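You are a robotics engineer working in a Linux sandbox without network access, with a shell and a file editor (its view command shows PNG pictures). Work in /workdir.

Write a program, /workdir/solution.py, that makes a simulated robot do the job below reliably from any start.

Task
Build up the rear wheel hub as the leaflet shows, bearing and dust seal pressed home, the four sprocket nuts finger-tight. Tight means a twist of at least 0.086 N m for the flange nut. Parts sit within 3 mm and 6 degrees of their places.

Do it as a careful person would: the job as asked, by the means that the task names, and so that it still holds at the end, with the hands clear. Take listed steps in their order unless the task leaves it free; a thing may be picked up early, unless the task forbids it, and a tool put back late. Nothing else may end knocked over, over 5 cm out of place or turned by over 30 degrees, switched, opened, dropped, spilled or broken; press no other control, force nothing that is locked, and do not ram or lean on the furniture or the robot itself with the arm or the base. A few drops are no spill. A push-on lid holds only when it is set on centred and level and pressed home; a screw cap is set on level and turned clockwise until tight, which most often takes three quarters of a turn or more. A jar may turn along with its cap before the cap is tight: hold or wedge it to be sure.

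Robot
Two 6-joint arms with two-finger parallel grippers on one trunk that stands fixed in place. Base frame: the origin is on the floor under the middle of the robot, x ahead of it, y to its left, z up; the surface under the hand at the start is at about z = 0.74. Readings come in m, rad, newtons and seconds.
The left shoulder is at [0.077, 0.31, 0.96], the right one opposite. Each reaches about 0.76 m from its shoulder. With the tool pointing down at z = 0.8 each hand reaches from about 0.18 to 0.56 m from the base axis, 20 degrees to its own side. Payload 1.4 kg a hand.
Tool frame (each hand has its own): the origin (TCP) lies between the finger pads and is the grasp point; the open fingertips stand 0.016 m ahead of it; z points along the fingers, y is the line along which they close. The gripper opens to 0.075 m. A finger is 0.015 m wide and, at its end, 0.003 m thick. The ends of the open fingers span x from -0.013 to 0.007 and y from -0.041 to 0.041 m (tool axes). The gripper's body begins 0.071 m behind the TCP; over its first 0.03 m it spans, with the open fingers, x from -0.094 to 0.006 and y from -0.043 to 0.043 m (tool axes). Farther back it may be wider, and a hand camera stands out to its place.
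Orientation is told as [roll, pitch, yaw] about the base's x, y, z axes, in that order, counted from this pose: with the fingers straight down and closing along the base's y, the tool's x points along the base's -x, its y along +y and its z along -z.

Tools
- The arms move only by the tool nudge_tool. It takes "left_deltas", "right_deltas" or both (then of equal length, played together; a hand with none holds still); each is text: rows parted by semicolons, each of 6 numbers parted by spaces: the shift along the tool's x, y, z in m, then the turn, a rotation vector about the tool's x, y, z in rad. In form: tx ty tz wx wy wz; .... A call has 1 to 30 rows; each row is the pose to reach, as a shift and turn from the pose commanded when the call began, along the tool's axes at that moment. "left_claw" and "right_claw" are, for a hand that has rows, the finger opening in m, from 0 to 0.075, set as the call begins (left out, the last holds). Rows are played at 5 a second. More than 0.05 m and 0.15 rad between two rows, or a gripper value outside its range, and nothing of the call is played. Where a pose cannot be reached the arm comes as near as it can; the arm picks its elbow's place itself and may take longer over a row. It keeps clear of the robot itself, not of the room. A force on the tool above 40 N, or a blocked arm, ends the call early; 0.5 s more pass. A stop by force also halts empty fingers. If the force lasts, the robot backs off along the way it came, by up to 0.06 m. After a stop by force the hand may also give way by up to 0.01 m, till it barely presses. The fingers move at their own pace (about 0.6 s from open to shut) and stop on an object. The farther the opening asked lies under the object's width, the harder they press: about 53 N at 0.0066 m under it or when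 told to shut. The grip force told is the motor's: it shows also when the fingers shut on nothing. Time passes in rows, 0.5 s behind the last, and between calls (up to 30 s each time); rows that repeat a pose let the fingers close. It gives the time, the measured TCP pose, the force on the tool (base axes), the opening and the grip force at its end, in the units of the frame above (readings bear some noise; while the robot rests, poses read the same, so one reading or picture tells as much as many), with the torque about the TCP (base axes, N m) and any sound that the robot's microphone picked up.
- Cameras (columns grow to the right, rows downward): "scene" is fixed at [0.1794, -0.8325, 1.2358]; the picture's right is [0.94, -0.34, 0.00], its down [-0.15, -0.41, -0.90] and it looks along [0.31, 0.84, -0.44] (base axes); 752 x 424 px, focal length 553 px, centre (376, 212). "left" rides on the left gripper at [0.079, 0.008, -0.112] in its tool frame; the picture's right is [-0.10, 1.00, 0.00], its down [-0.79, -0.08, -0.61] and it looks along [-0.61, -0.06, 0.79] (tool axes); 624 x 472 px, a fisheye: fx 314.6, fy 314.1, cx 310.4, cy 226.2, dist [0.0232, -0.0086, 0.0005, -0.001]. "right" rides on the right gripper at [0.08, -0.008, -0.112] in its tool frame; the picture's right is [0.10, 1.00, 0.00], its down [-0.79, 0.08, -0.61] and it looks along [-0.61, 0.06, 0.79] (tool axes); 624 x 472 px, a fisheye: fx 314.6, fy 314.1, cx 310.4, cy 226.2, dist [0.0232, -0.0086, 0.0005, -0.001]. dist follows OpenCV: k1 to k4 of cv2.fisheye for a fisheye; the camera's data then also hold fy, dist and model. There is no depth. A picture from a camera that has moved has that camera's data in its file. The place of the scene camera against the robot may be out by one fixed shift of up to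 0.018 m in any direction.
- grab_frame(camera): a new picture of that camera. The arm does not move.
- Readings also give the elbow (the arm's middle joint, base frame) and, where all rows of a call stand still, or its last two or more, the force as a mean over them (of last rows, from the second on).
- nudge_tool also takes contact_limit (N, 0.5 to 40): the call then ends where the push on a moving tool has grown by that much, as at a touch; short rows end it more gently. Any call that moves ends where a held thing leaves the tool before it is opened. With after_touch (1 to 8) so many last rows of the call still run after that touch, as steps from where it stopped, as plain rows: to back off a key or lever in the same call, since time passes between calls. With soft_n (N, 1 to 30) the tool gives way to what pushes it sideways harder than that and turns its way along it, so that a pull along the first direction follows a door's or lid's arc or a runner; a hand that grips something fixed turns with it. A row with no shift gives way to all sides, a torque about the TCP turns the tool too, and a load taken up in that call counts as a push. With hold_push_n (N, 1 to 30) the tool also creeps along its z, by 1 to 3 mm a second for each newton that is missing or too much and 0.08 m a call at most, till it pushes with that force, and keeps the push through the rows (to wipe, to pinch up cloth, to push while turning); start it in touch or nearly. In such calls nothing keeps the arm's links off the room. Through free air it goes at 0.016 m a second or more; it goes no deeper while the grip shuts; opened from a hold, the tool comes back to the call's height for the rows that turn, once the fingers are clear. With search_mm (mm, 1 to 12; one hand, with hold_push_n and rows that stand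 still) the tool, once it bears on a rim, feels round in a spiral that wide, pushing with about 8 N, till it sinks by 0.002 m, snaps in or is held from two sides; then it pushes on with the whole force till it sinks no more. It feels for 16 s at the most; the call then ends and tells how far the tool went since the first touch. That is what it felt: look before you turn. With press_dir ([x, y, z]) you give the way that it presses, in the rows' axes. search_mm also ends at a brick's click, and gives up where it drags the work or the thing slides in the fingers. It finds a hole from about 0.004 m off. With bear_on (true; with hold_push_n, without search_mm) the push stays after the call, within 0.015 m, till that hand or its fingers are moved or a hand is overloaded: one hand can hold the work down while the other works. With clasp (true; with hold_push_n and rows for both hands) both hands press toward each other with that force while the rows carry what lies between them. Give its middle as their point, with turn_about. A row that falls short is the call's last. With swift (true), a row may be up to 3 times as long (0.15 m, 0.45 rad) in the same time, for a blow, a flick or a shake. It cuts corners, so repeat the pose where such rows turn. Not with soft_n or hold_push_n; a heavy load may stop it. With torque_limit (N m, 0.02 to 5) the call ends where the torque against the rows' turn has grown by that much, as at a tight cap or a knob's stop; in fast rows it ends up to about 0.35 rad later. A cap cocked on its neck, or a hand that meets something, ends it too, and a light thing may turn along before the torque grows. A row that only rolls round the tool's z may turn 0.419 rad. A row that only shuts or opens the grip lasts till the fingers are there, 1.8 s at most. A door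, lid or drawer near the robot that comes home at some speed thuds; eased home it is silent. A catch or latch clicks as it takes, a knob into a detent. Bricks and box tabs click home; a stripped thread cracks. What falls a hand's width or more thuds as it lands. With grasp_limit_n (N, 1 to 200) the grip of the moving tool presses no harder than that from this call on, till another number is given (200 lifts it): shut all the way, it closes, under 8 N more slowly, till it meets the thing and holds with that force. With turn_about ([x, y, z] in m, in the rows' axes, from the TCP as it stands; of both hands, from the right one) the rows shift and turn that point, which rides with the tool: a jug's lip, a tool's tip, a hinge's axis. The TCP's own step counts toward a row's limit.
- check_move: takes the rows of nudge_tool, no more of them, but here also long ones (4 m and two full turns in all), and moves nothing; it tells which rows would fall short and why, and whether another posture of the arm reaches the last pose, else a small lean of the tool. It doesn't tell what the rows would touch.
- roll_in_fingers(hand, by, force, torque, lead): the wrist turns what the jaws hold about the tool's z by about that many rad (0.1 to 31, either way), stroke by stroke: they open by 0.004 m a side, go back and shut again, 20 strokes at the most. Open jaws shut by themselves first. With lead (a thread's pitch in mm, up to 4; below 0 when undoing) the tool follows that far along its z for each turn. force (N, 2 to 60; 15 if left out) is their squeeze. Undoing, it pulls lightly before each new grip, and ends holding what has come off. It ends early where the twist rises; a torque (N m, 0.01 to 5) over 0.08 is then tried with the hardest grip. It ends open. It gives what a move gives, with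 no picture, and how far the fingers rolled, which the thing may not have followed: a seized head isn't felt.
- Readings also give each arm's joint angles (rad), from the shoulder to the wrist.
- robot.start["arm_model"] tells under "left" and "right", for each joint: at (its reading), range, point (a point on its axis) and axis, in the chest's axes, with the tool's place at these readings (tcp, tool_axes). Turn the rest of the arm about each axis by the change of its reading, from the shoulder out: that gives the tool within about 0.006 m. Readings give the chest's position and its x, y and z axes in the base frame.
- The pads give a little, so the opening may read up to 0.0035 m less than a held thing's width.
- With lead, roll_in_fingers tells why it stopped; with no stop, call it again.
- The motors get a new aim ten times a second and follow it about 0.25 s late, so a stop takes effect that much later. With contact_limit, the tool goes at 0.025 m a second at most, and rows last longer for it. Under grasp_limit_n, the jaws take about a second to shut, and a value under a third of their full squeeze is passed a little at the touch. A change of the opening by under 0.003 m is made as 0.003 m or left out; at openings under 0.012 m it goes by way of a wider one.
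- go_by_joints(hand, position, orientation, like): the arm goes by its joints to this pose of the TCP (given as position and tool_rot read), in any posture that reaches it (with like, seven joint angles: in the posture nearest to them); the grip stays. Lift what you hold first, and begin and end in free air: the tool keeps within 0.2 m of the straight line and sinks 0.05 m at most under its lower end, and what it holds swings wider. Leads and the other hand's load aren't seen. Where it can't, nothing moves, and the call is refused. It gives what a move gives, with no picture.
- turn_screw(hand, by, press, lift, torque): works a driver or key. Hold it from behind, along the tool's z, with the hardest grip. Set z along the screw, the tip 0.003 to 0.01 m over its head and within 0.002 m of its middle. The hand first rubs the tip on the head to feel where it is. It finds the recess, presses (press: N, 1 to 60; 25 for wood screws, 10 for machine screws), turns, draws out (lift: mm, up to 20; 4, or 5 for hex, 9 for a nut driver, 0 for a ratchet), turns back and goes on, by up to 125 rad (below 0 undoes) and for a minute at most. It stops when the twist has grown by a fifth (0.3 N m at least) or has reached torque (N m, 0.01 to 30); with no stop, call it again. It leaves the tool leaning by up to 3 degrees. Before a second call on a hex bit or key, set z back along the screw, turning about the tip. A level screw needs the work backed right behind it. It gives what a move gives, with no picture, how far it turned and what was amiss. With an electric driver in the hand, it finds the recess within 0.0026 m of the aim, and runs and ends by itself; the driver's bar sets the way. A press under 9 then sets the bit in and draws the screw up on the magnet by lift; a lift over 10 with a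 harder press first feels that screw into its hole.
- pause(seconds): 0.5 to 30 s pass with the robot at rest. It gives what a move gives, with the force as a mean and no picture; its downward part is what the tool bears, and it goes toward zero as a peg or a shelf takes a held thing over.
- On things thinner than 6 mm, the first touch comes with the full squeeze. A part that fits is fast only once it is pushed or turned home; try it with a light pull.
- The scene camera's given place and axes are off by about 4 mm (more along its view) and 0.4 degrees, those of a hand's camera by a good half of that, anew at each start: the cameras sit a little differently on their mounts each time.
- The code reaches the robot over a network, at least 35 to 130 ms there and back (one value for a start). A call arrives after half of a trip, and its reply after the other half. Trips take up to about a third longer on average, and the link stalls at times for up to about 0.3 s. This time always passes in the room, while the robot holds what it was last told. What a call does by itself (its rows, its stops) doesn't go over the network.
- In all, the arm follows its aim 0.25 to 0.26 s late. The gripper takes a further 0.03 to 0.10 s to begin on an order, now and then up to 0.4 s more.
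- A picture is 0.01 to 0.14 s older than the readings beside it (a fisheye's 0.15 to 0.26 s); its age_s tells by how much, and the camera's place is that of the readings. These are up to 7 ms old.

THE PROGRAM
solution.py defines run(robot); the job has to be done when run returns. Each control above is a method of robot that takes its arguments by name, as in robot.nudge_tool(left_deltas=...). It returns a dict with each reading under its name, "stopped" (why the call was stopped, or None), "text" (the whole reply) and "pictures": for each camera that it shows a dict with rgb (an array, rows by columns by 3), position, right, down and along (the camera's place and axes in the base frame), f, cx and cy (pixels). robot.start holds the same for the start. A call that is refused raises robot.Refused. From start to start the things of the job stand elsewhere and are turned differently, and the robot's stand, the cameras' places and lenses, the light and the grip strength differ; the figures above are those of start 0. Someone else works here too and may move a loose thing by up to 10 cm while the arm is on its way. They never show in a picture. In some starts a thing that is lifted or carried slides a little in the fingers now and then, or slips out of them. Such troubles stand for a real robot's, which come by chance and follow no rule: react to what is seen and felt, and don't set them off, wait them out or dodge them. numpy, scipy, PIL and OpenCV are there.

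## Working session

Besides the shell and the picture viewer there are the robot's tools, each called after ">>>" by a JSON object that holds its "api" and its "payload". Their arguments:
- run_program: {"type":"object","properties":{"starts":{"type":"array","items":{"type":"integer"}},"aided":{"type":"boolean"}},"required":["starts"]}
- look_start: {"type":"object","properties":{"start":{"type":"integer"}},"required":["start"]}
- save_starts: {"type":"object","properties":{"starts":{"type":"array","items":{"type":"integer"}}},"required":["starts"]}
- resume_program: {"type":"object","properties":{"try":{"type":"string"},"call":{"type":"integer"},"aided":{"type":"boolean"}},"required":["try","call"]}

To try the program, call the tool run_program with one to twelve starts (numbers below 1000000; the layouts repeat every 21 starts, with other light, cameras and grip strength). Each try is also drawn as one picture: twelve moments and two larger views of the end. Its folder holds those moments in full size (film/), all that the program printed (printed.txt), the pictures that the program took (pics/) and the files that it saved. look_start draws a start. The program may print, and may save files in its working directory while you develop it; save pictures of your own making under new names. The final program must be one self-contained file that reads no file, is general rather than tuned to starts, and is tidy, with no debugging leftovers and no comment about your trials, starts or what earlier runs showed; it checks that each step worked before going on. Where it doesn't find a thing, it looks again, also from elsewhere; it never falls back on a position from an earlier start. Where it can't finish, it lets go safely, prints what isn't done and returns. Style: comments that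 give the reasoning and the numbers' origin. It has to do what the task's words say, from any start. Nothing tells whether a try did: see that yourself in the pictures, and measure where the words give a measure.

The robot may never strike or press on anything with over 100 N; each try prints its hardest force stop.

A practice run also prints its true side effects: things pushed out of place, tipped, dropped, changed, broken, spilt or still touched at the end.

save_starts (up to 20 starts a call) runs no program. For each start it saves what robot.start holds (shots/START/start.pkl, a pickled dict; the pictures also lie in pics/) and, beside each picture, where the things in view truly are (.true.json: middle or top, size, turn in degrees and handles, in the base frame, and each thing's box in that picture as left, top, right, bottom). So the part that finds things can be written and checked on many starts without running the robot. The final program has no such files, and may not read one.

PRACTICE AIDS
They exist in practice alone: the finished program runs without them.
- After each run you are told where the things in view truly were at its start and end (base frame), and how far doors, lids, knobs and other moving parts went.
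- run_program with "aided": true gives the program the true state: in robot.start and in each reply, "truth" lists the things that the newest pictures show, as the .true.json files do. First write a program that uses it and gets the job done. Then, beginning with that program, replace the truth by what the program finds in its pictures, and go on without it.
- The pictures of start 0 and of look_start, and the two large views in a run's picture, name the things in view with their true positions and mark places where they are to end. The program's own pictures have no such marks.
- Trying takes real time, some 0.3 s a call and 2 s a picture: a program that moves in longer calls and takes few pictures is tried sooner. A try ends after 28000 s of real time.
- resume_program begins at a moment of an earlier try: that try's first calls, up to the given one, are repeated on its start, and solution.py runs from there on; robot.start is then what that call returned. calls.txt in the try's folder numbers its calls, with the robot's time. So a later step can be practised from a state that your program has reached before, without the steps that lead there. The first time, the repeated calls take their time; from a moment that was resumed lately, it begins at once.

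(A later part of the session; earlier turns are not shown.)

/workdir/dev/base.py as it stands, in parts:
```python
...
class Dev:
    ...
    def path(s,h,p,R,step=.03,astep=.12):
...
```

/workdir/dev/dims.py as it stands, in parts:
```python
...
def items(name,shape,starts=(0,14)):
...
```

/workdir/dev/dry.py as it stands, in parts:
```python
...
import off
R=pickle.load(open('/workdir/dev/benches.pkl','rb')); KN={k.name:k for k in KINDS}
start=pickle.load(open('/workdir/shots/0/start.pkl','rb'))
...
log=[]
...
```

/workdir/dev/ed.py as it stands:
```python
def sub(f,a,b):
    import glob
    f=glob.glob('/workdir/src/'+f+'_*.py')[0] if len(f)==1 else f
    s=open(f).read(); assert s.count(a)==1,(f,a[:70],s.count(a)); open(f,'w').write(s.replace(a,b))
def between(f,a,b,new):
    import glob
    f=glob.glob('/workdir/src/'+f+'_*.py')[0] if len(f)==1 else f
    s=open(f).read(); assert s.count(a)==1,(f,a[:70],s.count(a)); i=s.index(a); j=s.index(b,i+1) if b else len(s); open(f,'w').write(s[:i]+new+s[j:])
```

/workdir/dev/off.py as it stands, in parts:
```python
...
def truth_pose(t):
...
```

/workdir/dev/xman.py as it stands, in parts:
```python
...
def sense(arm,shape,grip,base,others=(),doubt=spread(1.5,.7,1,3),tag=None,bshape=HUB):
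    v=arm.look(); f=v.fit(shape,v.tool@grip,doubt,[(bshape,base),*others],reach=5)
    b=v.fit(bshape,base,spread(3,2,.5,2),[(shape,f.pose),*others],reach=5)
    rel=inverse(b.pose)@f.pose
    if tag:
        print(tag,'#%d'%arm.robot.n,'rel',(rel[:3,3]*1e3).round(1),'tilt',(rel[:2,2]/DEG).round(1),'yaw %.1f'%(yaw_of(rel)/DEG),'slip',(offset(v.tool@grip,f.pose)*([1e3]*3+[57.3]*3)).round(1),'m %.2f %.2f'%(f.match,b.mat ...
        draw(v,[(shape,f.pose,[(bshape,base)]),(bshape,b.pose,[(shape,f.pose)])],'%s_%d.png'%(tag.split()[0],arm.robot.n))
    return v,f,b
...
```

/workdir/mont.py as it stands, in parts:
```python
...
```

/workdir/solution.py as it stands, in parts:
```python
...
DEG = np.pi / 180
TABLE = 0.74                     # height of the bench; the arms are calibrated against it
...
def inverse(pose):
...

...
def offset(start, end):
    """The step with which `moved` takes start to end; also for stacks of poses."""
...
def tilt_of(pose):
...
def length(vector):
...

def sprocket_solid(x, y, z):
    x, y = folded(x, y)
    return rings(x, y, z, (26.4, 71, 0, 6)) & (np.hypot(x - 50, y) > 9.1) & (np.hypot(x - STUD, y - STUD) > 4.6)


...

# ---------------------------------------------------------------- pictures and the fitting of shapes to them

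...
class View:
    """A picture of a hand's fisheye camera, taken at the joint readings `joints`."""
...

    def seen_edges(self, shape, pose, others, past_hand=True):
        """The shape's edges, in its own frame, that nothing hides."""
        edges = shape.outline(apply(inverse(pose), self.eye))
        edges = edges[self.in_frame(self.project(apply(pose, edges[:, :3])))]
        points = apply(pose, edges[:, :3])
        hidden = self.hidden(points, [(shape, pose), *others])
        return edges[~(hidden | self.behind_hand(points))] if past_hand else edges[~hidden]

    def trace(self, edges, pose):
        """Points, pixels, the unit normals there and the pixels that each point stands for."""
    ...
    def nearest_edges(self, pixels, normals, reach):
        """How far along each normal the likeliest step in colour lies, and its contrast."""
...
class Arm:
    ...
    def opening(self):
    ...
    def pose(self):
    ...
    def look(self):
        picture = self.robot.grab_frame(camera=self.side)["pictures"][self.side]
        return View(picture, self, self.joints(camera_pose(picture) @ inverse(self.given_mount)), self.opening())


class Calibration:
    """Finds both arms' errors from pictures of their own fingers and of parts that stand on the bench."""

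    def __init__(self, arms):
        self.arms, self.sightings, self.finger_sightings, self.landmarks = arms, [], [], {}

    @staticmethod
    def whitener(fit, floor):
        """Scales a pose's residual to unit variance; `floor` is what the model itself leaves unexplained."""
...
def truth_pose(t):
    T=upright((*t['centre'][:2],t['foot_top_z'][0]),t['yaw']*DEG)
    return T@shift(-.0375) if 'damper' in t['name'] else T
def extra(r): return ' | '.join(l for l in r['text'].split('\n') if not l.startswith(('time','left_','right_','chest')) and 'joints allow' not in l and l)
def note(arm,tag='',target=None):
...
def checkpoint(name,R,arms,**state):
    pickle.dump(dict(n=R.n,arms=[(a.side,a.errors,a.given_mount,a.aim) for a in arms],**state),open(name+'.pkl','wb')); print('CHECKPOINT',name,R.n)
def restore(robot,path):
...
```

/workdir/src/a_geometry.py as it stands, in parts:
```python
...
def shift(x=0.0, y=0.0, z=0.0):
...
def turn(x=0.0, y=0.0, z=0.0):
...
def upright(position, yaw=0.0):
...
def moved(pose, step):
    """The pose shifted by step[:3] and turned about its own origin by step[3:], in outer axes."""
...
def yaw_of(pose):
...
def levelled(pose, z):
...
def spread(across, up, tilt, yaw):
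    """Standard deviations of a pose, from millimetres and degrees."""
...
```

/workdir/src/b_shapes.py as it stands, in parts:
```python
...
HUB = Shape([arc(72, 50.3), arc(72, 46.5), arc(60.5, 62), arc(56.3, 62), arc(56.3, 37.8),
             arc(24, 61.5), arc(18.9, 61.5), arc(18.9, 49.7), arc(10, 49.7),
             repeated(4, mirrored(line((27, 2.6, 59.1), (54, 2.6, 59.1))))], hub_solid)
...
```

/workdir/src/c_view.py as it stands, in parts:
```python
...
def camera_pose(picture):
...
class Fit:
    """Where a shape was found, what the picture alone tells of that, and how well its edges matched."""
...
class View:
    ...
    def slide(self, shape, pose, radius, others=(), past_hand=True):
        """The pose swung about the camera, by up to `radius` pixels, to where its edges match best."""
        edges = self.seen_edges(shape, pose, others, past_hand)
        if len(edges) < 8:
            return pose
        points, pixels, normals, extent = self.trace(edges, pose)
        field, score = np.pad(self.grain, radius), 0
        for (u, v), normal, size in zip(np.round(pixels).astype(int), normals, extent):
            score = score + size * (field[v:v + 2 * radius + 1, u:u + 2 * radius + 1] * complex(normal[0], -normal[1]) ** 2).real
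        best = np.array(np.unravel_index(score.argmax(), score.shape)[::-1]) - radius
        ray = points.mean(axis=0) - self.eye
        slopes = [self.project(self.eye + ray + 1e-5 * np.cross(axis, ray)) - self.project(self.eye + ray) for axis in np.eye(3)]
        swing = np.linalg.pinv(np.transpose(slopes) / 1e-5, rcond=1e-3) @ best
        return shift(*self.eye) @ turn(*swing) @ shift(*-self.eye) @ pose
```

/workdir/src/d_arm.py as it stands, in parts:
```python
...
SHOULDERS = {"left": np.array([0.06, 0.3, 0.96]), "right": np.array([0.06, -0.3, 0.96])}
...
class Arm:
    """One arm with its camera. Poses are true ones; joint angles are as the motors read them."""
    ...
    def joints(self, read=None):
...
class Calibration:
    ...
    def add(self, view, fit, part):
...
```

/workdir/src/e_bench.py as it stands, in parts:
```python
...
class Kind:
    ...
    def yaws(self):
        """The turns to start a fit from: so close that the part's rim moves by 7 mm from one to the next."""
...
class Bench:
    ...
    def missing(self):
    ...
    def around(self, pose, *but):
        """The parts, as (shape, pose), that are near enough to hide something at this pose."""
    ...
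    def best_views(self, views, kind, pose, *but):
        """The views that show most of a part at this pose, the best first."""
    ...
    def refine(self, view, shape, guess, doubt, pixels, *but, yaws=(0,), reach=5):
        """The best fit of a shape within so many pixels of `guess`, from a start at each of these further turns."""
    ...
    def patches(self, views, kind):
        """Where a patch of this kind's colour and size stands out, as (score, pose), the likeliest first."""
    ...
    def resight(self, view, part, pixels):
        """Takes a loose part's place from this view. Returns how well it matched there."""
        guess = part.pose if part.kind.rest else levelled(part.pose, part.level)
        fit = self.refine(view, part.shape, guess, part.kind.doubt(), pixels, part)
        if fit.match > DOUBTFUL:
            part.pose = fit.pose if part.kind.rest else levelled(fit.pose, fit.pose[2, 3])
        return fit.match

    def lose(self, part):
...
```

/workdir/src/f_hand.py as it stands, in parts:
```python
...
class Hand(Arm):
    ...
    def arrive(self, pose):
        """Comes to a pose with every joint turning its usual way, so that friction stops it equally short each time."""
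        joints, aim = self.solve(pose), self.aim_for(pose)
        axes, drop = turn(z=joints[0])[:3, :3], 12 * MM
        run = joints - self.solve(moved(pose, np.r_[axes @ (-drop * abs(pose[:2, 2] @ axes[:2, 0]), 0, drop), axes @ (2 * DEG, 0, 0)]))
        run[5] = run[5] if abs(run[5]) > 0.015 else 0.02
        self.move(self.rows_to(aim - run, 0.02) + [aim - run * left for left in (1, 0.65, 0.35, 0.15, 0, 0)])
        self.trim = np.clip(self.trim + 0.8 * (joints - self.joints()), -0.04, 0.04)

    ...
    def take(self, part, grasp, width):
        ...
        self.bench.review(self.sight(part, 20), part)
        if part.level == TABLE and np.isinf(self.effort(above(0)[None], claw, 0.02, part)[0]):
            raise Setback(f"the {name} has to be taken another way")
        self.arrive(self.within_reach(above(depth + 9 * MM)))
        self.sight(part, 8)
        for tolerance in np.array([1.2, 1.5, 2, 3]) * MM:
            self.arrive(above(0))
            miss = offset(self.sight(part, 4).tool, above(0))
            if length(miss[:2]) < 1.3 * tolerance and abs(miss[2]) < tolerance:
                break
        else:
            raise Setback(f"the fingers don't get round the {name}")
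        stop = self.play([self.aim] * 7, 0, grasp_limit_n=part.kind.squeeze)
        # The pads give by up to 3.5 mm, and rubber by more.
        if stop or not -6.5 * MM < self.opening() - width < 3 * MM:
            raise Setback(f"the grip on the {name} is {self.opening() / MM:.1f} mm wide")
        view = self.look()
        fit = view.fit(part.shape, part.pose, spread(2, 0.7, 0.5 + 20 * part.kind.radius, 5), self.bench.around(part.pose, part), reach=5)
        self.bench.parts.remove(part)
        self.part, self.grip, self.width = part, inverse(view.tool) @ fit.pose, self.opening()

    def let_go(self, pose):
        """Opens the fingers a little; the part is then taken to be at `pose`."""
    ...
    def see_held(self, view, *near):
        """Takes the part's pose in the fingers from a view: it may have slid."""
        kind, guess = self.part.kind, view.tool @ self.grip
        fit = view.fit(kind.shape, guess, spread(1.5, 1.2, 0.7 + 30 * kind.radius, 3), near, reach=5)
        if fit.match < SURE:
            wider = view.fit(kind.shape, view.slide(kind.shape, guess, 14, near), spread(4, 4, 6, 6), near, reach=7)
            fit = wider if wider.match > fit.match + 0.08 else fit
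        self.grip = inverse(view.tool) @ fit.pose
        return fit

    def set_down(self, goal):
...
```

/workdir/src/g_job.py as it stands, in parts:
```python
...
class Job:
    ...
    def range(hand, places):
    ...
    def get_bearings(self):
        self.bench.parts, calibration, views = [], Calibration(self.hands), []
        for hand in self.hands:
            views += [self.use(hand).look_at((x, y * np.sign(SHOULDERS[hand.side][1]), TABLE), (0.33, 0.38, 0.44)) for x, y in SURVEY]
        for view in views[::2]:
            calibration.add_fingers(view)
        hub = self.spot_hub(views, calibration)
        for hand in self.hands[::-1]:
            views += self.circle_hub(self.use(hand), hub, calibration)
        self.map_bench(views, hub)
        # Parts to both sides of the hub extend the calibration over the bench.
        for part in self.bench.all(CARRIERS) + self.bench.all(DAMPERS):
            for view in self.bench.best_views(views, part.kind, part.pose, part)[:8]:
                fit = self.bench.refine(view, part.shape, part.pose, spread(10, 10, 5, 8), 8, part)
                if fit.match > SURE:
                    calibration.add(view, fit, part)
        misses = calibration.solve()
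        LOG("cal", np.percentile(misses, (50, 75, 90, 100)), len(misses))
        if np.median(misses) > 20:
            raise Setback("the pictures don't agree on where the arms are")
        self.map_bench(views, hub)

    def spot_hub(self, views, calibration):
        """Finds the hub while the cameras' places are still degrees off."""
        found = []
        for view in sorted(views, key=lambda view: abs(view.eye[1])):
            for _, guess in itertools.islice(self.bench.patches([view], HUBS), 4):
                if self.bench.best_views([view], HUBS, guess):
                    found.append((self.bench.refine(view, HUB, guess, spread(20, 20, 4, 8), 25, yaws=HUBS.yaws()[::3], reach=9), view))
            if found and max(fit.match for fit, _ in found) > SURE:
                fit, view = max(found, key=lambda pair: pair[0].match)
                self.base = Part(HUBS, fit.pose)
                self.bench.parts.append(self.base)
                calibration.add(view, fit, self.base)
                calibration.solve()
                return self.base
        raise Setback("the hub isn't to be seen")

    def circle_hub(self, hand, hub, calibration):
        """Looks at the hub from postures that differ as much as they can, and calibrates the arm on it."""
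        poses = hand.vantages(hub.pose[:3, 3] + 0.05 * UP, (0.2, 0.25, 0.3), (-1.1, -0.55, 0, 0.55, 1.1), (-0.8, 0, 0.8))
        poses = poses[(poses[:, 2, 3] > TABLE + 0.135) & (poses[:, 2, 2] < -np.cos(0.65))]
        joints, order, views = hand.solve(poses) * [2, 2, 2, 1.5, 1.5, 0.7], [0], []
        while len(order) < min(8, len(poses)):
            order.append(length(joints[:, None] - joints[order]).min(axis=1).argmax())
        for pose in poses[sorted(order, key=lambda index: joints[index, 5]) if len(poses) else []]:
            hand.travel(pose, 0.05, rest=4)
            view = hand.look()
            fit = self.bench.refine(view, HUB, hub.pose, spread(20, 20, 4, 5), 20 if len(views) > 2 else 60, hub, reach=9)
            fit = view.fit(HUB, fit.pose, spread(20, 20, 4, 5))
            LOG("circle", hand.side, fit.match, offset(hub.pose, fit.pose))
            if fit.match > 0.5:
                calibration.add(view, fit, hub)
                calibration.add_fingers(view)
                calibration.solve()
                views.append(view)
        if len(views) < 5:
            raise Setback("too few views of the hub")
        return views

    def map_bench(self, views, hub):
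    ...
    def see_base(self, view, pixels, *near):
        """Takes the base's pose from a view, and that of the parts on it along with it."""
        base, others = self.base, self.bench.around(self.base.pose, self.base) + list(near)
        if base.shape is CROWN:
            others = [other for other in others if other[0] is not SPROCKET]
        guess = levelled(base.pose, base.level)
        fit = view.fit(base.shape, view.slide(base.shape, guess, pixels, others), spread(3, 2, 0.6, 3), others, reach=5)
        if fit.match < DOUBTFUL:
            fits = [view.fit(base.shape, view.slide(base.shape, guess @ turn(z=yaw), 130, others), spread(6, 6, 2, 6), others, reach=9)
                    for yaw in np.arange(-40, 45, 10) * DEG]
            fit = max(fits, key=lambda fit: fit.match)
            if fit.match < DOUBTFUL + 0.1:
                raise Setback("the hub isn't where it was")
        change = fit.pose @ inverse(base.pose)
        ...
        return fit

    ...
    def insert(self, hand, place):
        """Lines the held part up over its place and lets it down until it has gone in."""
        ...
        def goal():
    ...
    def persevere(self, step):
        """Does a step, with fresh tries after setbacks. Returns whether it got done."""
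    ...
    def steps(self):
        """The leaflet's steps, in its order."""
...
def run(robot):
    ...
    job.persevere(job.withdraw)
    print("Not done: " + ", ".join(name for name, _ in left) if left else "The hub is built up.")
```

```bash
cd /workdir; cat > dev/log.py <<'E'


# ---- development logger (never part of the final program)
import pickle, os, traceback, io
np.set_printoptions(precision=3,suppress=True,linewidth=200)
DEV=dict(n=0,t=0,truth=[],pic=0,step=0,job=None)
def W(*a):
    with open('log.txt','a') as f: print('#%d t%.0f'%(DEV['n'],DEV['t']),*a,file=f)
def mm(v): return '['+' '.join('%.1f'%x for x in np.ravel(v)*1e3)+']'
def six(v): return '['+' '.join('%.1f'%x for x in v*([1e3]*3+[57.3]*3))+']'
def extra(r): return ' | '.join(l for l in r['text'].split('\n') if not l.startswith(('time','left_','right_','chest')) and 'joints allow' not in l and l)
class Spy:
    def __init__(s,robot): s.robot=robot; s.start=robot.start; s.Refused=robot.Refused
    def __getattr__(s,k):
        def f(**a):
            try: r=getattr(s.robot,k)(**a)
            except s.Refused as e: W('REFUSED',k,e); raise
            DEV['n']+=1; DEV['t']=r.get('time',DEV['t'])
            if k=='grab_frame': DEV['truth']=r.get('truth') or []
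            elif extra(r) and 'go_by' not in k: W('  said:',extra(r)[:200])
            return r
        return f
def draw(view,items,name=None,half=None,size=400):
    pts=[]
    for shape,pose,*o in items:
        e=view.seen_edges(shape,pose,o[0] if o else ())
        if len(e)==0: continue
        _,px,n,_=view.trace(e,pose); m,c=view.nearest_edges(px,n,2); pts.append(np.c_[px,(abs(m)<.6)&(c>.5)])
    pts=np.vstack(pts) if pts else np.array([[312,230,0.]])
    c=(pts[:,:2].max(0)+pts[:,:2].min(0))/2; hw=half or max(45,np.ptp(pts[:,:2],axis=0).max()/2+15); sc=size/2/hw
    M=np.array([[sc,0,size/2-c[0]*sc],[0,sc,size/2-c[1]*sc]]); im=cv2.warpAffine(view.rgb[...,::-1].copy(),M,(size,size),flags=cv2.INTER_CUBIC)
    for u in pts: cv2.circle(im,tuple(int(v) for v in (u[:2]@M[:,:2].T+M[:,2])*16),14,(0,255,0) if u[2] else (0,0,255),-1,cv2.LINE_AA,4)
    if name:
        os.makedirs('d',exist_ok=True); cv2.putText(im,name,(3,14),0,.5,(0,255,255),1); cv2.imwrite('d/'+name+'.jpg',im,[1,88])
    return im
class Pk(pickle.Pickler):
    def persistent_id(s,o):
        if isinstance(o,Spy): return 'robot'
        if isinstance(o,(Kind,Shape)):
            for k,v in globals().items():
                if v is o: return k
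        if isinstance(o,type) and o.__name__=='Refused': return 'refused'
        if isinstance(o,type) and globals().get(o.__name__) is o and o.__name__ in('Job','Hand','Bench','Part','View','Fit','Arm','Calibration'): return o.__name__
def dump(name,o):
    with open(name,'wb') as f: Pk(f).dump(o)
def load(name,robot=None):
    class U(pickle.Unpickler):
        def persistent_load(s,k): return robot if k=='robot' else getattr(robot,'Refused',None) if k=='refused' else globals()[k]
    return U(open(name,'rb')).load()
def keep(tag,view,**o):
    os.makedirs('k',exist_ok=True); v=View.__new__(View); v.__dict__={k:x for k,x in view.__dict__.items() if k not in('image','grain','colours','past_hand','arm')}
    dump('k/%04d_%s.pkl'%(DEV['n'],tag),dict(view=v,truth=DEV['truth'],**o))
TN=dict(sprocket='chain')
def true_of(kind,near):
    L=[t for t in DEV['truth'] if TN.get(kind.name,kind.name) in t['name'] and not(kind.name=='sprocket' and 'carrier' in t['name'])]
    if L:
        t=min(L,key=lambda t:length(np.array(t['centre'][:2])-near[:2])); return np.array([*t['centre'][:2],t['foot_top_z'][0]]),t
    return None,None
def true_rel(part_kind,pose):
    J=DEV['job']; b,_=true_of(J.base.kind,J.base.pose[:3,3])
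    if b is None: return ''
    p,t=true_of(part_kind,pose[:3,3]+b-J.base.pose[:3,3])
    return '' if p is None else 'TRUE-est %s h%.0f'%(mm((p-b)-(pose[:3,3]-J.base.pose[:3,3])),1e3*np.ptp(t['foot_top_z']))
def LOG(tag,*a):
    J=DEV['job']; name='%04d_%s'%(DEV['n'],tag)
    if tag in('ferry','drag','fetch'):
        p=a[0]; W(tag,p.part.kind.name,p.hand.side,'lean %.2f cost %.2f'%(np.arccos(min(1,-p.grasp[2,2])),p.cost),mm(p.part.pose[:2,3]),'->',mm(p.goal[:2,3]))
    elif tag=='gauge':
        rel,held,base,view,hand=a; W(tag,six(offset(np.eye(4),rel)),'m %.2f %.2f'%(held.match,base.match),'w%.1f'%(hand.opening()*1e3),true_rel(hand.part.kind,held.pose))
        draw(view,[(hand.part.shape,held.pose,J.bench.around(J.base.pose)),(J.base.shape,J.base.pose,J.bench.around(J.base.pose,J.base)+[(hand.part.shape,held.pose)])],name); keep(tag,view,held=hand.part,fit=held,parts=J.bench.parts,base=J.base)
    elif tag=='height':
        part,h,fit,view,ms=a; W(tag,part.kind.name,'%.1f tilt %.1f m %.2f'%(h*1e3,tilt_of(inverse(J.base.pose)@fit.pose)/DEG,fit.match),true_rel(part.kind,fit.pose))
        draw(view,[(part.shape,fit.pose,J.bench.around(part.pose,part))],name); keep(tag,view,part=part,parts=J.bench.parts,base=J.base)
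    elif tag=='sight':
        part,view,m,old=a; W(tag,part.kind.name,'m %.2f moved'%m,six(offset(old,part.pose)),'z %.1f'%(1e3*(part.pose[2,3]-TABLE))); draw(view,[(part.shape,part.pose)],name)
    elif tag=='grip':
        hand,view,fit,grasp=a; W(tag,'w%.1f m %.2f'%(hand.opening()*1e3,fit.match),'off',six(offset(np.eye(4),grasp@hand.grip))); draw(view,[(hand.part.shape,fit.pose)],name)
    elif tag=='held':
        hand,view,fit,guess=a
        if length(offset(guess,fit.pose)[:3])>.001 or fit.match<.55: W('  held m %.2f slid'%fit.match,six(offset(guess,fit.pose)))
    elif tag in('circle','press','stroke','miss'): W(tag,*[six(x) if isinstance(x,np.ndarray) else '%.4g'%x if isinstance(x,float) else x for x in a])
    else: W(tag,*['%.4g'%x if isinstance(x,float) else x for x in a])
_print=print
def print(*a,**k):
    if not k: W('>>',*a)
    if k or not str(a[0]).startswith('Done'): _print(*[str(x)[:110] for x in a] if not k else a,**k)
def run(robot):
    R=Spy(robot); cfg=eval(open('/workdir/dev/cfg.txt').read())
    if cfg.get('resume'):
        S=load(cfg['resume'],R); job=S['job']; DEV.update(n=S['n'],step=S['step']); job.refusal=R.Refused; exec(cfg.get('fix',''))
    else: job=Job(R)
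    DEV['job']=job; left=job.steps()[DEV['step']:cfg.get('until')]
    try:
        while left and job.persevere(left[0][1]):
            print('Done:',left.pop(0)[0]); DEV['step']+=1
            r=job.hands[0].readings; r.pop('pictures',None); dump('ck%02d.pkl'%DEV['step'],dict(job=job,n=DEV['n'],step=DEV['step'])); W('CHECKPOINT',DEV['step'])
        job.persevere(job.withdraw)
    except Exception: _print(traceback.format_exc()[-700:]); W(traceback.format_exc())
    print('Not done: '+left[0][0] if left else 'ALL DONE','t=%.0f'%DEV['t'])
E
cat > dev/mk.sh <<'E'
#!/bin/bash
# dev build: mk.sh "{'until':3}"   final build: mk.sh final
cd /workdir
if [ "$1" = final ]; then cat src/[a-z]_*.py | grep -v '^ *LOG(' > solution.py; else echo "${1:-dict()}" > dev/cfg.txt; cat src/[a-z]_*.py dev/log.py > solution.py; fi
python -m py_compile solution.py
E
cat > /tmp/e.py <<'E'
import sys; sys.path.insert(0,'/workdir/dev')
from ed import *
sub('e','''        if fit.match > DOUBTFUL:
            part.pose = fit.pose if part.kind.rest else levelled(fit.pose, fit.pose[2, 3])
''','''        if fit.match > DOUBTFUL:
            part.pose = fit.pose if part.kind.rest else levelled(fit.pose, fit.pose[2, 3])
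        LOG("sight", part, view, fit.match, guess)
''')
sub('f','''inverse(view.tool) @ fit.pose, self.opening()
''','''inverse(view.tool) @ fit.pose, self.opening()
        LOG("grip", self, view, fit, grasp)
''')
sub('f','''        self.grip = inverse(view.tool) @ fit.pose
        return fit''','''        self.grip = inverse(view.tool) @ fit.pose
        LOG("held", self, view, fit, guess)
        return fit''')
sub('f','''            if length(miss[:2]) < 1.3''','''            LOG("miss", miss)
            if length(miss[:2]) < 1.3''')
sub('g','''        self.map_bench(views, hub)

    def spot_hub''','''        self.map_bench(views, hub)
        LOG("missing", [kind.name for kind in self.bench.missing()], self.bench.leaflet)

    def spot_hub''')
E
python /tmp/e.py; dev/mk.sh "dict(until=4)"
```

```text
(no output)
```

>>> {"api": "run_program", "payload": {"starts": [19,1], "aided": true}}

```text
start 19: the program ran to its end; ended at 241 s after 144 calls; force stops 0; side effects: none; picture: runs/029_start19/film.png
truly, at the start (base frame, m): rear wheel hub middle [0.407, -0.015, 0.771], turned 0.0 degrees; black distance tube middle [0.483, 0.241, 0.757], turned -138.0 degrees; rubber damper middle [0.397, 0.28, 0.751], turned -27.0 degrees; rubber damper middle [0.742, 0.263, 0.751], turned 23.0 degrees; rubber damper middle [0.539, 0.121, 0.751], turned 96.0 degrees; rubber damper middle [0.543, -0.009, 0.751], turned 16.0 degrees; sprocket carrier middle [0.417, -0.23, 0.761], turned -71.0 degrees; chain sprocket middle [0.603, -0.225, 0.752], turned -70.0 degrees; silver axle collar middle [0.608, 0.148, 0.751], turned 170.0 degrees; wheel bearing middle [0.433, 0.13, 0.746], turned 49.0 degrees; green dust seal middle [0.652, -0.017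, 0.744], turned -64.0 degrees; flange nut middle [0.408, -0.356, 0.746], turned 152.0 degrees; flange nut middle [0.471, -0.443, 0.746], turned 110.0 degrees; flange nut middle [0.591, -0.387, 0.746], turned 75.0 degrees; flange nut middle [0.405, -0.43, 0.746], turned 59.0 degrees
truly, at the end (base frame, m): rear wheel hub middle [0.393, -0.025, 0.771], turned 0.0 degrees; black distance tube middle [0.392, -0.024, 0.772], turned -140.0 degrees; rubber damper middle [0.397, 0.28, 0.751], turned -27.0 degrees; rubber damper middle [0.742, 0.263, 0.751], turned 23.0 degrees; rubber damper middle [0.539, 0.121, 0.751], turned 96.0 degrees; rubber damper middle [0.543, -0.009, 0.751], turned 16.0 degrees; sprocket carrier middle [0.417, -0.23, 0.761], turned -71.0 degrees; chain sprocket middle [0.603, -0.225, 0.752], turned -70.0 degrees; silver axle collar middle [0.608, 0.148, 0.751], turned 170.0 degrees; wheel bearing middle [0.393, -0.025, 0.796], turned 63.0 degrees; green dust seal middle [0.652, -0.017, 0.744], turned -64.0 degrees; flange nut middle [0.408, -0.356, 0.746], turned 152.0 degrees; flange nut middle [0.471, -0.443, 0.746], turned 110.0 degrees; flange nut middle [0.591, -0.387, 0.746], turned 75.0 degrees; flange nut middle [0.405, -0.43, 0.746], turned 59.0 degrees
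solution.py:1443: RuntimeWarning: invalid value encountered in arccos
  costs = hand.effort(shift(z=0.02) @ poses, opening, 0.01) + 3 * np.arccos(-poses[:, 2, 2])
ALL DONE t=241

start 1: the program ran to its end; ended at 436 s after 269 calls; force stops 0; side effects: none; picture: runs/029_start1/film.png
truly, at the start (base frame, m): rear wheel hub middle [0.521, 0.034, 0.771], turned -78.0 degrees; black distance tube middle [0.593, 0.425, 0.757], turned -112.0 degrees; rubber damper middle [0.681, 0.281, 0.751], turned 113.0 degrees; rubber damper middle [0.461, 0.378, 0.751], turned -100.0 degrees; rubber damper middle [0.574, 0.218, 0.751], turned -31.0 degrees; rubber damper middle [0.379, 0.303, 0.751], turned 126.0 degrees; sprocket carrier middle [0.553, -0.446, 0.761], turned -38.0 degrees; chain sprocket middle [0.572, -0.225, 0.752], turned -65.0 degrees; wheel bearing middle [0.345, -0.14, 0.746], turned 74.0 degrees; green dust seal middle [0.385, 0.142, 0.744], turned -129.0 degrees; flange nut middle [0.422, -0.252, 0.746], turned -15.0 degrees; flange nut middle [0.411, -0.344, 0.746], turned -28.0 degrees; flange nut middle [0.393, -0.145, 0.746], turned 106.0 degrees; flange nut middle [0.367, -0.293, 0.746], turned 66.0 degrees
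truly, at the end (base frame, m): rear wheel hub middle [0.521, 0.034, 0.771], turned -78.0 degrees; black distance tube middle [0.593, 0.425, 0.757], turned -112.0 degrees; rubber damper middle [0.681, 0.281, 0.751], turned 113.0 degrees; rubber damper middle [0.461, 0.378, 0.751], turned -100.0 degrees; rubber damper middle [0.574, 0.218, 0.751], turned -31.0 degrees; rubber damper middle [0.379, 0.303, 0.751], turned 126.0 degrees; sprocket carrier middle [0.553, -0.446, 0.761], turned -38.0 degrees; chain sprocket middle [0.572, -0.225, 0.752], turned -65.0 degrees; silver axle collar middle [0.646, 0.121, 0.751], turned 52.0 degrees; wheel bearing middle [0.345, -0.14, 0.746], turned 74.0 degrees; green dust seal middle [0.385, 0.142, 0.744], turned -129.0 degrees; flange nut middle [0.422, -0.252, 0.746], turned -15.0 degrees; flange nut middle [0.411, -0.344, 0.746], turned -28.0 degrees; flange nut middle [0.393, -0.145, 0.746], turned 106.0 degrees; flange nut middle [0.367, -0.293, 0.746], turned 66.0 degrees
Setback: too few views of the hub
Setback: too few views of the hub
Setback: too few views of the hub
Setback: too few views of the hub
Setback: too few views of the hub
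Setback: too few views of the hub
Setback: too few views of the hub
Not done: finding the parts t=436
```

```bash
cd /workdir; cut -c1-170 runs/029_start19/log.txt; echo; head -30 runs/029_start1/log.txt | cut -c1-150
```

```text
#26 t44 circle right 0.386 [7.7 69.8 -3.4 6.7 1.3 1.1]
#28 t47 circle right 0.4002 [3.2 42.3 1.5 -1.7 -2.2 1.8]
#30 t50 circle right 0.3957 [-1.2 34.2 -1.8 0.7 0.3 0.5]
#32 t53 circle right 0.5319 [14.3 14.2 12.7 0.5 -4.1 0.1]
#34 t56 circle right 0.8187 [-13.9 9.4 -6.8 3.8 1.5 1.1]
#36 t60 circle right 0.8063 [0.4 2.4 3.0 1.0 -0.2 0.4]
#38 t63 circle right 0.8206 [-3.6 0.3 -1.9 0.1 1.3 0.1]
#40 t67 circle right 0.8612 [-1.7 2.4 -1.1 2.0 0.3 0.3]
#43 t77 circle left 0.7966 [-0.0 -4.7 1.4 -0.8 -0.1 -0.2]
#45 t80 circle left 0.7946 [0.3 -0.5 -1.1 -0.5 0.3 -0.0]
#47 t84 circle left 0.7857 [1.0 0.4 2.4 -0.1 0.1 -0.1]
#49 t87 circle left 0.8163 [-0.2 -0.6 -0.3 -0.1 0.3 -0.1]
#51 t90 circle left 0.7611 [-0.8 0.6 0.2 0.3 0.2 -0.1]
#53 t94 circle left 0.79 [0.2 -0.2 -1.2 0.2 0.1 -0.0]
#55 t97 circle left 0.8177 [0.4 0.1 0.3 -0.1 0.1 0.1]
#57 t101 circle left 0.8572 [0.5 -0.2 0.4 0.3 -0.4 -0.1]
#57 t101 cal [  5.1     8.592  12.481 234.545] 71
#57 t101 missing [] (np.float64(-0.24000000000000976), np.float64(0.18499999999998118), array([0.026, 0.693]))
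#57 t101 >> Done: finding the parts
#57 t101 CHECKPOINT 1
#57 t101 site [ 0.375 -0.03 ] 0.04769 [ 0.397 -0.021]
#57 t101 drag hub left lean 0.00 cost 0.01 [397.0 -20.9] -> [375.0 -30.0]
#60 t128 sight hub m 0.75 moved [0.2 1.5 1.2 0.0 0.0 0.3] z 1.2
#62 t131 sight hub m 0.70 moved [0.3 0.1 0.9 0.0 0.0 0.0] z 0.9
#64 t133 sight hub m 0.70 moved [-0.4 0.6 1.2 0.0 0.0 -0.0] z 1.2
#64 t133 miss [-0.4 0.3 0.1 0.1 -0.2 0.2]
#66 t136 grip w4.0 m 0.71 off [0.7 -1.2 0.3 0.1 -0.3 -1.8]
#72 t145 sight hub m 0.71 moved [0.1 0.6 1.3 0.0 0.0 -0.1] z 1.3
#72 t145 >> Done: drawing the hub near
#72 t145 CHECKPOINT 2
#73 t146 fetch tube left lean 0.00 cost 0.03 [477.9 236.6] -> [382.4 -29.0]
#77 t152 sight tube m 0.70 moved [-0.0 0.6 0.7 0.0 0.0 1.2] z 0.7
#77 t152 sight damper m 0.88 moved [0.6 0.2 -1.1 0.0 0.0 -0.1] z -1.1
#79 t154 sight tube m 0.67 moved [-0.3 -0.4 0.7 0.0 0.0 3.2] z 0.7
#81 t156 sight tube m 0.57 moved [0.6 0.5 0.9 0.0 0.0 -3.1] z 0.9
#81 t156 miss [1.0 0.7 1.2 -0.2 -0.2 -3.0]
#83 t159 grip w18.0 m 0.61 off [1.0 -0.1 1.4 0.1 -1.0 -3.5]
#87 t166   held m 0.71 slid [-0.8 0.0 1.8 -0.2 -0.3 -0.0]
#87 t166 gauge [-1.3 -0.2 74.3 -0.2 0.0 0.2] m 0.71 0.75 w18.0 TRUE-est [-0.9 0.1 -1.3] h35
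#89 t168 gauge [0.2 0.6 54.8 0.5 -0.1 -0.2] m 0.70 0.74 w18.0 TRUE-est [-0.2 -0.6 -0.8] h35
#91 t171   held m 0.72 slid [-1.9 -0.0 1.5 -0.4 1.4 -0.4]
#91 t171 gauge [-1.5 1.4 51.5 -0.3 1.6 -0.3] m 0.72 0.71 w18.0 TRUE-est [1.3 0.5 -2.5] h35
#93 t173 gauge [0.9 0.1 54.1 -0.0 -0.6 0.4] m 0.83 0.71 w18.0 TRUE-est [1.2 -0.1 -2.1] h34
#95 t175 gauge [0.4 0.3 52.6 -0.2 -0.3 -0.1] m 0.81 0.71 w18.0 TRUE-est [0.7 -0.3 -2.6] h35
#98 t178 gauge [-1.8 0.8 39.5 -0.1 0.6 -0.0] m 0.78 0.70 w18.0 TRUE-est [1.9 0.2 -2.5] h35
#101 t181 height tube -0.7 tilt 0.5 m 0.54 TRUE-est [-1.0 0.8 0.7] h34
#101 t181 >> Done: distance tube
#101 t181 CHECKPOINT 3
#102 t182 fetch bearing left lean 0.00 cost 0.15 [425.7 124.0] -> [382.0 -28.5]
#106 t187 sight bearing m 0.78 moved [0.2 2.4 0.5 0.0 0.0 0.1] z 0.5
#108 t190 sight bearing m 0.73 moved [-0.3 0.1 0.5 0.0 0.0 -0.1] z 0.5
#110 t192 sight bearing m 0.69 moved [0.4 0.7 0.4 0.0 0.0 0.1] z 0.4
#110 t192 miss [1.5 0.2 -0.1 0.2 -0.2 0.2]
#112 t194 grip w35.2 m 0.70 off [1.3 -0.7 -0.3 -0.1 -1.4 0.2]
#116 t200 gauge [-0.9 3.7 66.1 0.9 1.0 -0.0] m 0.72 0.75 w35.2 TRUE-est [-0.2 0.6 -0.1] h14
#118 t203 gauge [1.7 -1.6 69.1 -0.4 -0.5 0.2] m 0.72 0.74 w35.2 TRUE-est [-0.9 0.0 0.9] h12
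#120 t205 gauge [1.0 -1.0 65.5 -0.4 -0.0 -0.2] m 0.74 0.75 w35.2 TRUE-est [-0.1 0.7 0.5] h13
#122 t207 gauge [-0.9 2.6 61.9 0.7 0.3 0.1] m 0.72 0.75 w35.2 TRUE-est [-0.7 0.6 0.1] h13
#124 t210 gauge [0.6 -0.7 68.4 -0.1 -0.4 -0.1] m 0.72 0.74 w35.2 TRUE-est [-0.7 0.5 0.6] h12
#127 t213 gauge [-0.0 0.4 57.8 1.0 -0.5 -0.1] m 0.72 0.73 w35.2 TRUE-est [0.1 -0.4 0.2] h12
#130 t216 height bearing 0.4 tilt 1.0 m 0.72 TRUE-est [0.1 0.0 0.6] h12
#136 t228 press 4 False [-0.9 0.8 -0.8 -0.1 0.3 -0.1]
#137 t229 press 10 False [-2.1 0.1 -2.0 -0.2 0.6 -0.3]
#138 t231   said: heard: snap
#138 t231 press 16 True [-2.7 0.5 -3.9 -0.1 0.8 -0.4]
#141 t234 height bearing -0.0 tilt 0.5 m 0.70 TRUE-est [-0.0 0.2 0.0] h12
#141 t234 >> Done: bearing
#141 t234 CHECKPOINT 4
#144 t241 >> ALL DONE t=241

#26 t42 circle right 0.4289 [18.2 32.7 4.5 4.0 -3.0 -2.4]
#28 t45 circle right 0.4054 [23.8 48.3 2.9 5.3 -1.8 1.9]
#30 t48 circle right 0.4566 [19.7 29.8 0.1 2.9 -3.0 -2.5]
#32 t50 circle right 0.3274 [16.9 25.4 4.9 -0.1 -0.7 0.9]
#34 t54 circle right 0.3736 [23.7 24.2 3.6 3.5 -3.0 -2.4]
#36 t56 circle right 0.4075 [35.8 25.7 7.5 3.7 -5.2 -2.9]
#38 t59 circle right 0.4381 [32.1 25.0 6.4 3.8 -3.7 -2.9]
#40 t62 circle right 0.7971 [-1.9 12.4 3.6 2.4 -1.8 -2.7]
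#40 t62 >> Setback: too few views of the hub
#64 t104 circle right 0.4413 [16.8 30.4 5.5 3.5 -3.0 -2.1]
#66 t107 circle right 0.3561 [18.9 42.1 0.0 4.4 0.9 1.8]
#68 t110 circle right 0.3584 [17.5 32.2 0.7 4.6 -0.6 -0.9]
#70 t112 circle right 0.3564 [16.1 27.0 3.3 1.9 -0.8 -1.1]
#72 t116 circle right 0.4046 [26.5 28.9 2.0 5.1 -3.4 -2.9]
#74 t118 circle right 0.4042 [33.4 26.9 7.9 4.1 -4.5 -1.8]
#76 t121 circle right 0.4106 [21.1 28.7 13.6 3.1 -0.6 -0.1]
#78 t124 circle right 0.8007 [-2.8 13.0 3.8 2.4 -1.9 -2.6]
#78 t124 >> Setback: too few views of the hub
#102 t166 circle right 0.4493 [17.1 27.6 7.0 3.3 -3.2 -2.1]
#104 t169 circle right 0.4246 [20.0 43.1 1.0 4.3 -2.2 1.1]
#106 t171 circle right 0.4364 [19.1 30.1 -0.2 3.0 -2.3 -2.1]
#108 t174 circle right 0.369 [19.3 27.8 1.7 1.8 -2.4 -1.8]
#110 t177 circle right 0.3923 [26.3 28.7 2.2 5.3 -3.1 -2.5]
#112 t180 circle right 0.4002 [37.7 28.5 5.9 4.0 -5.6 -2.0]
#114 t183 circle right 0.4442 [29.9 23.6 5.3 3.5 -3.4 -2.7]
#116 t185 circle right 0.811 [2.7 17.4 9.1 3.0 -2.5 -2.4]
#116 t185 >> Setback: too few views of the hub
#140 t228 circle right 0.4244 [16.9 30.1 5.3 3.6 -2.8 -2.0]
#142 t230 circle right 0.3381 [22.4 48.2 4.0 3.1 0.1 1.8]
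#144 t233 circle right 0.4452 [19.0 30.4 -0.4 3.0 -3.0 -2.3]
```

```bash
cd /workdir; ls runs/029_start1/pics | head -24 | tr '\n' ' '; python mont.py v/m.png 4 0.55 $(ls runs/029_start1/pics/*right.png | sed -n 2,13p)
```

```text
000_left.json 000_left.png 000_right.json 000_right.png 000_scene.json 000_scene.png 006_left.json 006_left.png 008_left.json 008_left.png 011_left.json 011_left.png 013_left.json 013_left.png 016_left.json 016_left.png 020_right.json 020_right.png 022_right.json 022_right.png 025_right.json 025_right.png 027_right.json 027_right.png 
```

View /workdir/v/m.png

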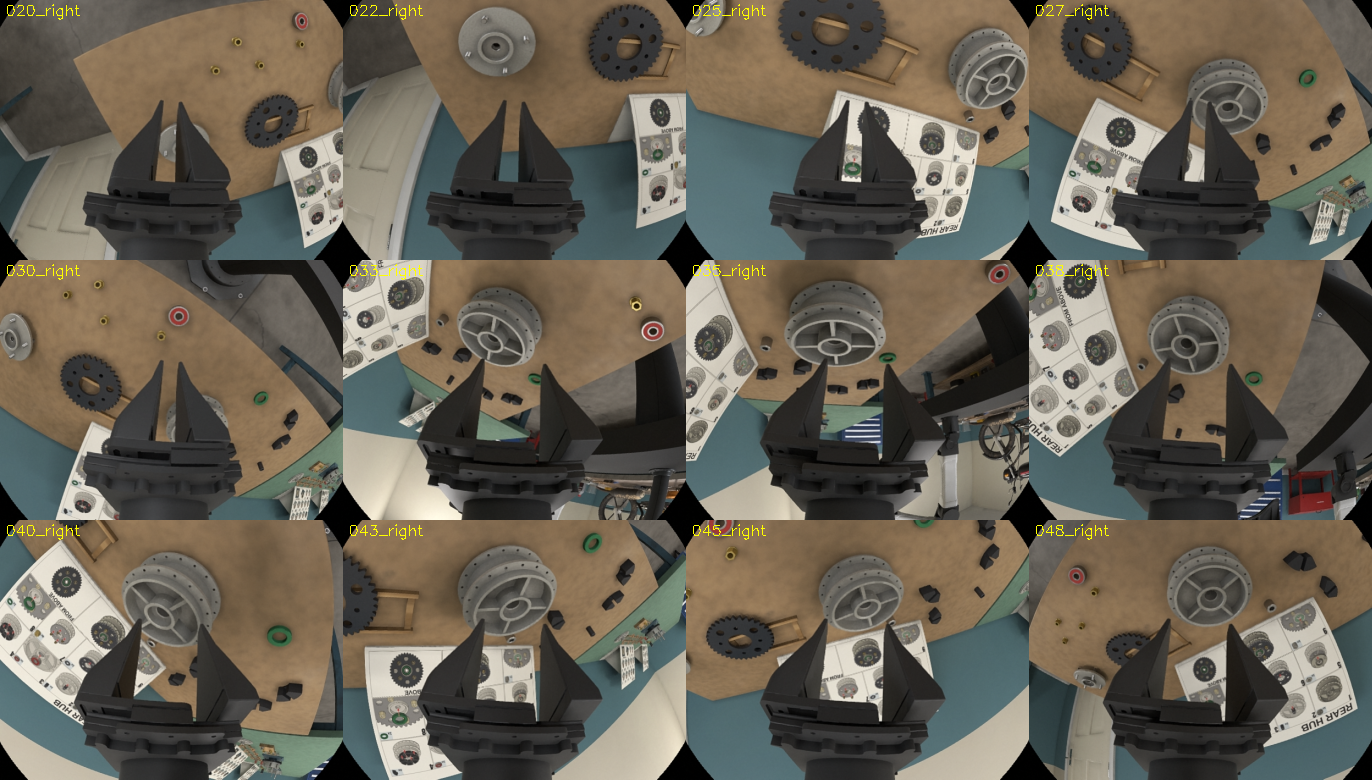

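```bash
cd /workdir/dev; cat >> off.py <<'E'
import json
def loadpic(f):
    p={k:(np.array(v) if isinstance(v,list) else v) for k,v in json.load(open(f[:-4]+'.json')).items()}; p['rgb']=cv2.imread(f)[...,::-1].copy(); return p
def alltruth(i):
    out=[]
    for f in glob.glob(f'/workdir/shots/{i}/pics/*.true.json'):
        for t in json.load(open(f))['things']:
            if not any(t['name']==o['name'] and t['centre']==o['centre'] for o in out): out.append(t)
    return out
def rawarms(i):
    class FR: start=pickle.load(open(f'/workdir/shots/{i}/start.pkl','rb'))
    return {h:Arm(FR,h,dict(FR.start)) for h in SHOULDERS}
def rawview(arms,f,opening=.05):
    a=arms[f[:-4].split('_')[-1]]; p=loadpic(f); return View(p,a,a.joints(camera_pose(p)@inverse(a.given_mount)),opening)
def LOG(*a): pass
E
cat > t5.py <<'E'
from off import *
rng=np.random.default_rng(0); B=Bench(); D=spread(20,20,4,6)
def A(v,g):
    f=B.refine(v,HUB,g,D,60,reach=9); return v.fit(HUB,f.pose,D)
def Bm(v,g,scales=(.9,1,1.1),yaws=(-.12,0,.12)):
    best=None
    for s in scales:
        for y in yaws:
            st=shift(*(g[:3,3]-v.eye)*(s-1))@g@turn(z=y); f=v.fit(HUB,v.slide(HUB,st,60),D,reach=9)
            if best is None or f.match>best.match: best=f
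    return v.fit(HUB,best.pose,D)
def C(v,g):
    fs=[B.refine(v,HUB,upright(q[:3,3],yaw_of(g)),D,25,reach=9,yaws=(-.15,0,.15)) for _,q in itertools.islice(B.patches([v],HUBS),3)]
    return v.fit(HUB,max(fs,key=lambda f:f.match).pose,D) if fs else Fit(g,0,0,0)
res=[]
for run,i in [('029',1),('029',19)]+[('028',i) for i in (0,2,3,4,5,6,7,13)][:int(sys.argv[1])]:
    arms=rawarms(i); T=truth_pose([t for t in alltruth(i) if 'hub' in t['name']][0]); r=[]
    fs=[f for f in sorted(glob.glob(f'/workdir/runs/{run}_start{i}/pics/*t.png')) if '/000_' not in f]
    for f in (fs[10:26] if run=='029' else fs[2:18:2]):
        v=rawview(arms,f); g=moved(T,rng.normal(size=6)*spread(8,0,0,3)); 
        if not B.best_views([v],HUBS,g): continue
        t0=time.time(); r.append([m(v,g).match for m in (A,Bm,lambda v,g:Bm(v,g,yaws=(0,)),C)]+[np.degrees(np.arccos((v.eye-g[:3,3])[2]/length(v.eye-g[:3,3])))])
    r=np.array(r); res.append(r); print(run,i,len(r),(r[:,:4]>.62).sum(0),'fails at angles',r[r[:,0]<.62,4].round(),r[r[:,1]<.62,4].round(),flush=True)
E
python t5.py 8
```

```text
029 1 12 [ 1 12 11  4] fails at angles [44. 46. 28. 45. 44. 44. 30. 41. 54. 38. 28.] []
029 19 16 [ 9 16 16  9] fails at angles [43. 28. 18. 44. 42. 41. 14.] []
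028 0 8 [8 7 7 8] fails at angles [] [36.]
028 2 8 [4 7 7 3] fails at angles [36. 41. 39. 30.] [36.]
028 3 8 [8 8 8 4] fails at angles [] []
028 4 8 [6 8 8 5] fails at angles [46. 42.] []
028 5 8 [8 8 8 7] fails at angles [] []
028 6 8 [7 8 8 1] fails at angles [38.] []
028 7 8 [4 8 7 4] fails at angles [14. 20. 38. 22.] []
028 13 8 [5 8 8 2] fails at angles [49. 50. 46.] []
```

```bash
cd /workdir; cat > /tmp/e.py <<'E'
import sys; sys.path.insert(0,'/workdir/dev')
from ed import *
sub('c','''        return shift(*self.eye) @ turn(*swing) @ shift(*-self.eye) @ pose
''','''        return shift(*self.eye) @ turn(*swing) @ shift(*-self.eye) @ pose

    def seek(self, shape, guess, pixels, yaws, ranges=(1,), others=()):
        """The best fit within so many pixels of a poor guess, from starts at these further turns and shares of its range."""
        starts = [shift(*(guess[:3, 3] - self.eye) * (share - 1)) @ guess @ turn(z=yaw) for share in ranges for yaw in yaws]
        fits = [self.fit(shape, self.slide(shape, start, pixels, others), spread(20, 20, 4, 6), others, reach=9) for start in starts]
        return self.fit(shape, max(fits, key=lambda fit: fit.match).pose, spread(20, 20, 4, 6), others)
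''')
sub('g','''self.bench.refine(view, HUB, guess, spread(20, 20, 4, 8), 25, yaws=HUBS.yaws()[::3], reach=9)''','''view.seek(HUB, guess, 30, HUBS.yaws()[::3], (0.9, 1, 1.1))''')
sub('g','''            fit = self.bench.refine(view, HUB, hub.pose, spread(20, 20, 4, 5), 20 if len(views) > 2 else 60, hub, reach=9)
            fit = view.fit(HUB, fit.pose, spread(20, 20, 4, 5))
''','''            fit = view.seek(HUB, hub.pose, 60, (-0.12, 0, 0.12), (0.9, 1, 1.1))
''')
sub('g','''            if fit.match > 0.5:
                calibration.add(view, fit, hub)''','''            if fit.match > SURE:
                calibration.add(view, fit, hub)''')
sub('g','''            fits = [view.fit(base.shape, view.slide(base.shape, guess @ turn(z=yaw), 130, others), spread(6, 6, 2, 6), others, reach=9)
                    for yaw in np.arange(-40, 45, 10) * DEG]
            fit = max(fits, key=lambda fit: fit.match)
''','''            fit = view.seek(base.shape, guess, 130, np.arange(-40, 45, 10) * DEG, (0.9, 1, 1.1), others)
''')
sub('g','''3 * np.arccos(-poses[:, 2, 2])''','''3 * length(poses[:, :2, 2])''')
sub('f','''spread(1.5, 1.2, 0.7 + 30 * kind.radius, 3), near, reach=5)''','''spread(0.4, 0.4, 0.3 + 30 * kind.radius, 2), near, reach=5)''')
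sub('f','''        self.trim = np.clip(self.trim + 0.8''','''        LOG("arrive", self, joints, run)
        self.trim = np.clip(self.trim + 0.8''')
sub('/workdir/dev/log.py','''    elif tag=='held':''','''    elif tag=='arrive':
        h,q,run=a
        with open('arrive.txt','a') as f: _print(DEV['n'],int(h.side=='left'),h.part.kind.weight if h.part else 0,*np.r_[q,q-h.joints(),h.trim,run].round(5),file=f)
    elif tag=='held':''')
sub('/workdir/dev/log.py','''part,view,m,old=a; W(tag,''','''part,view,m,old=a; (m<.6 or length(offset(old,part.pose)[:3])>.0025) and W(tag,''')
E
python /tmp/e.py; dev/mk.sh
```

```text
(no output)
```

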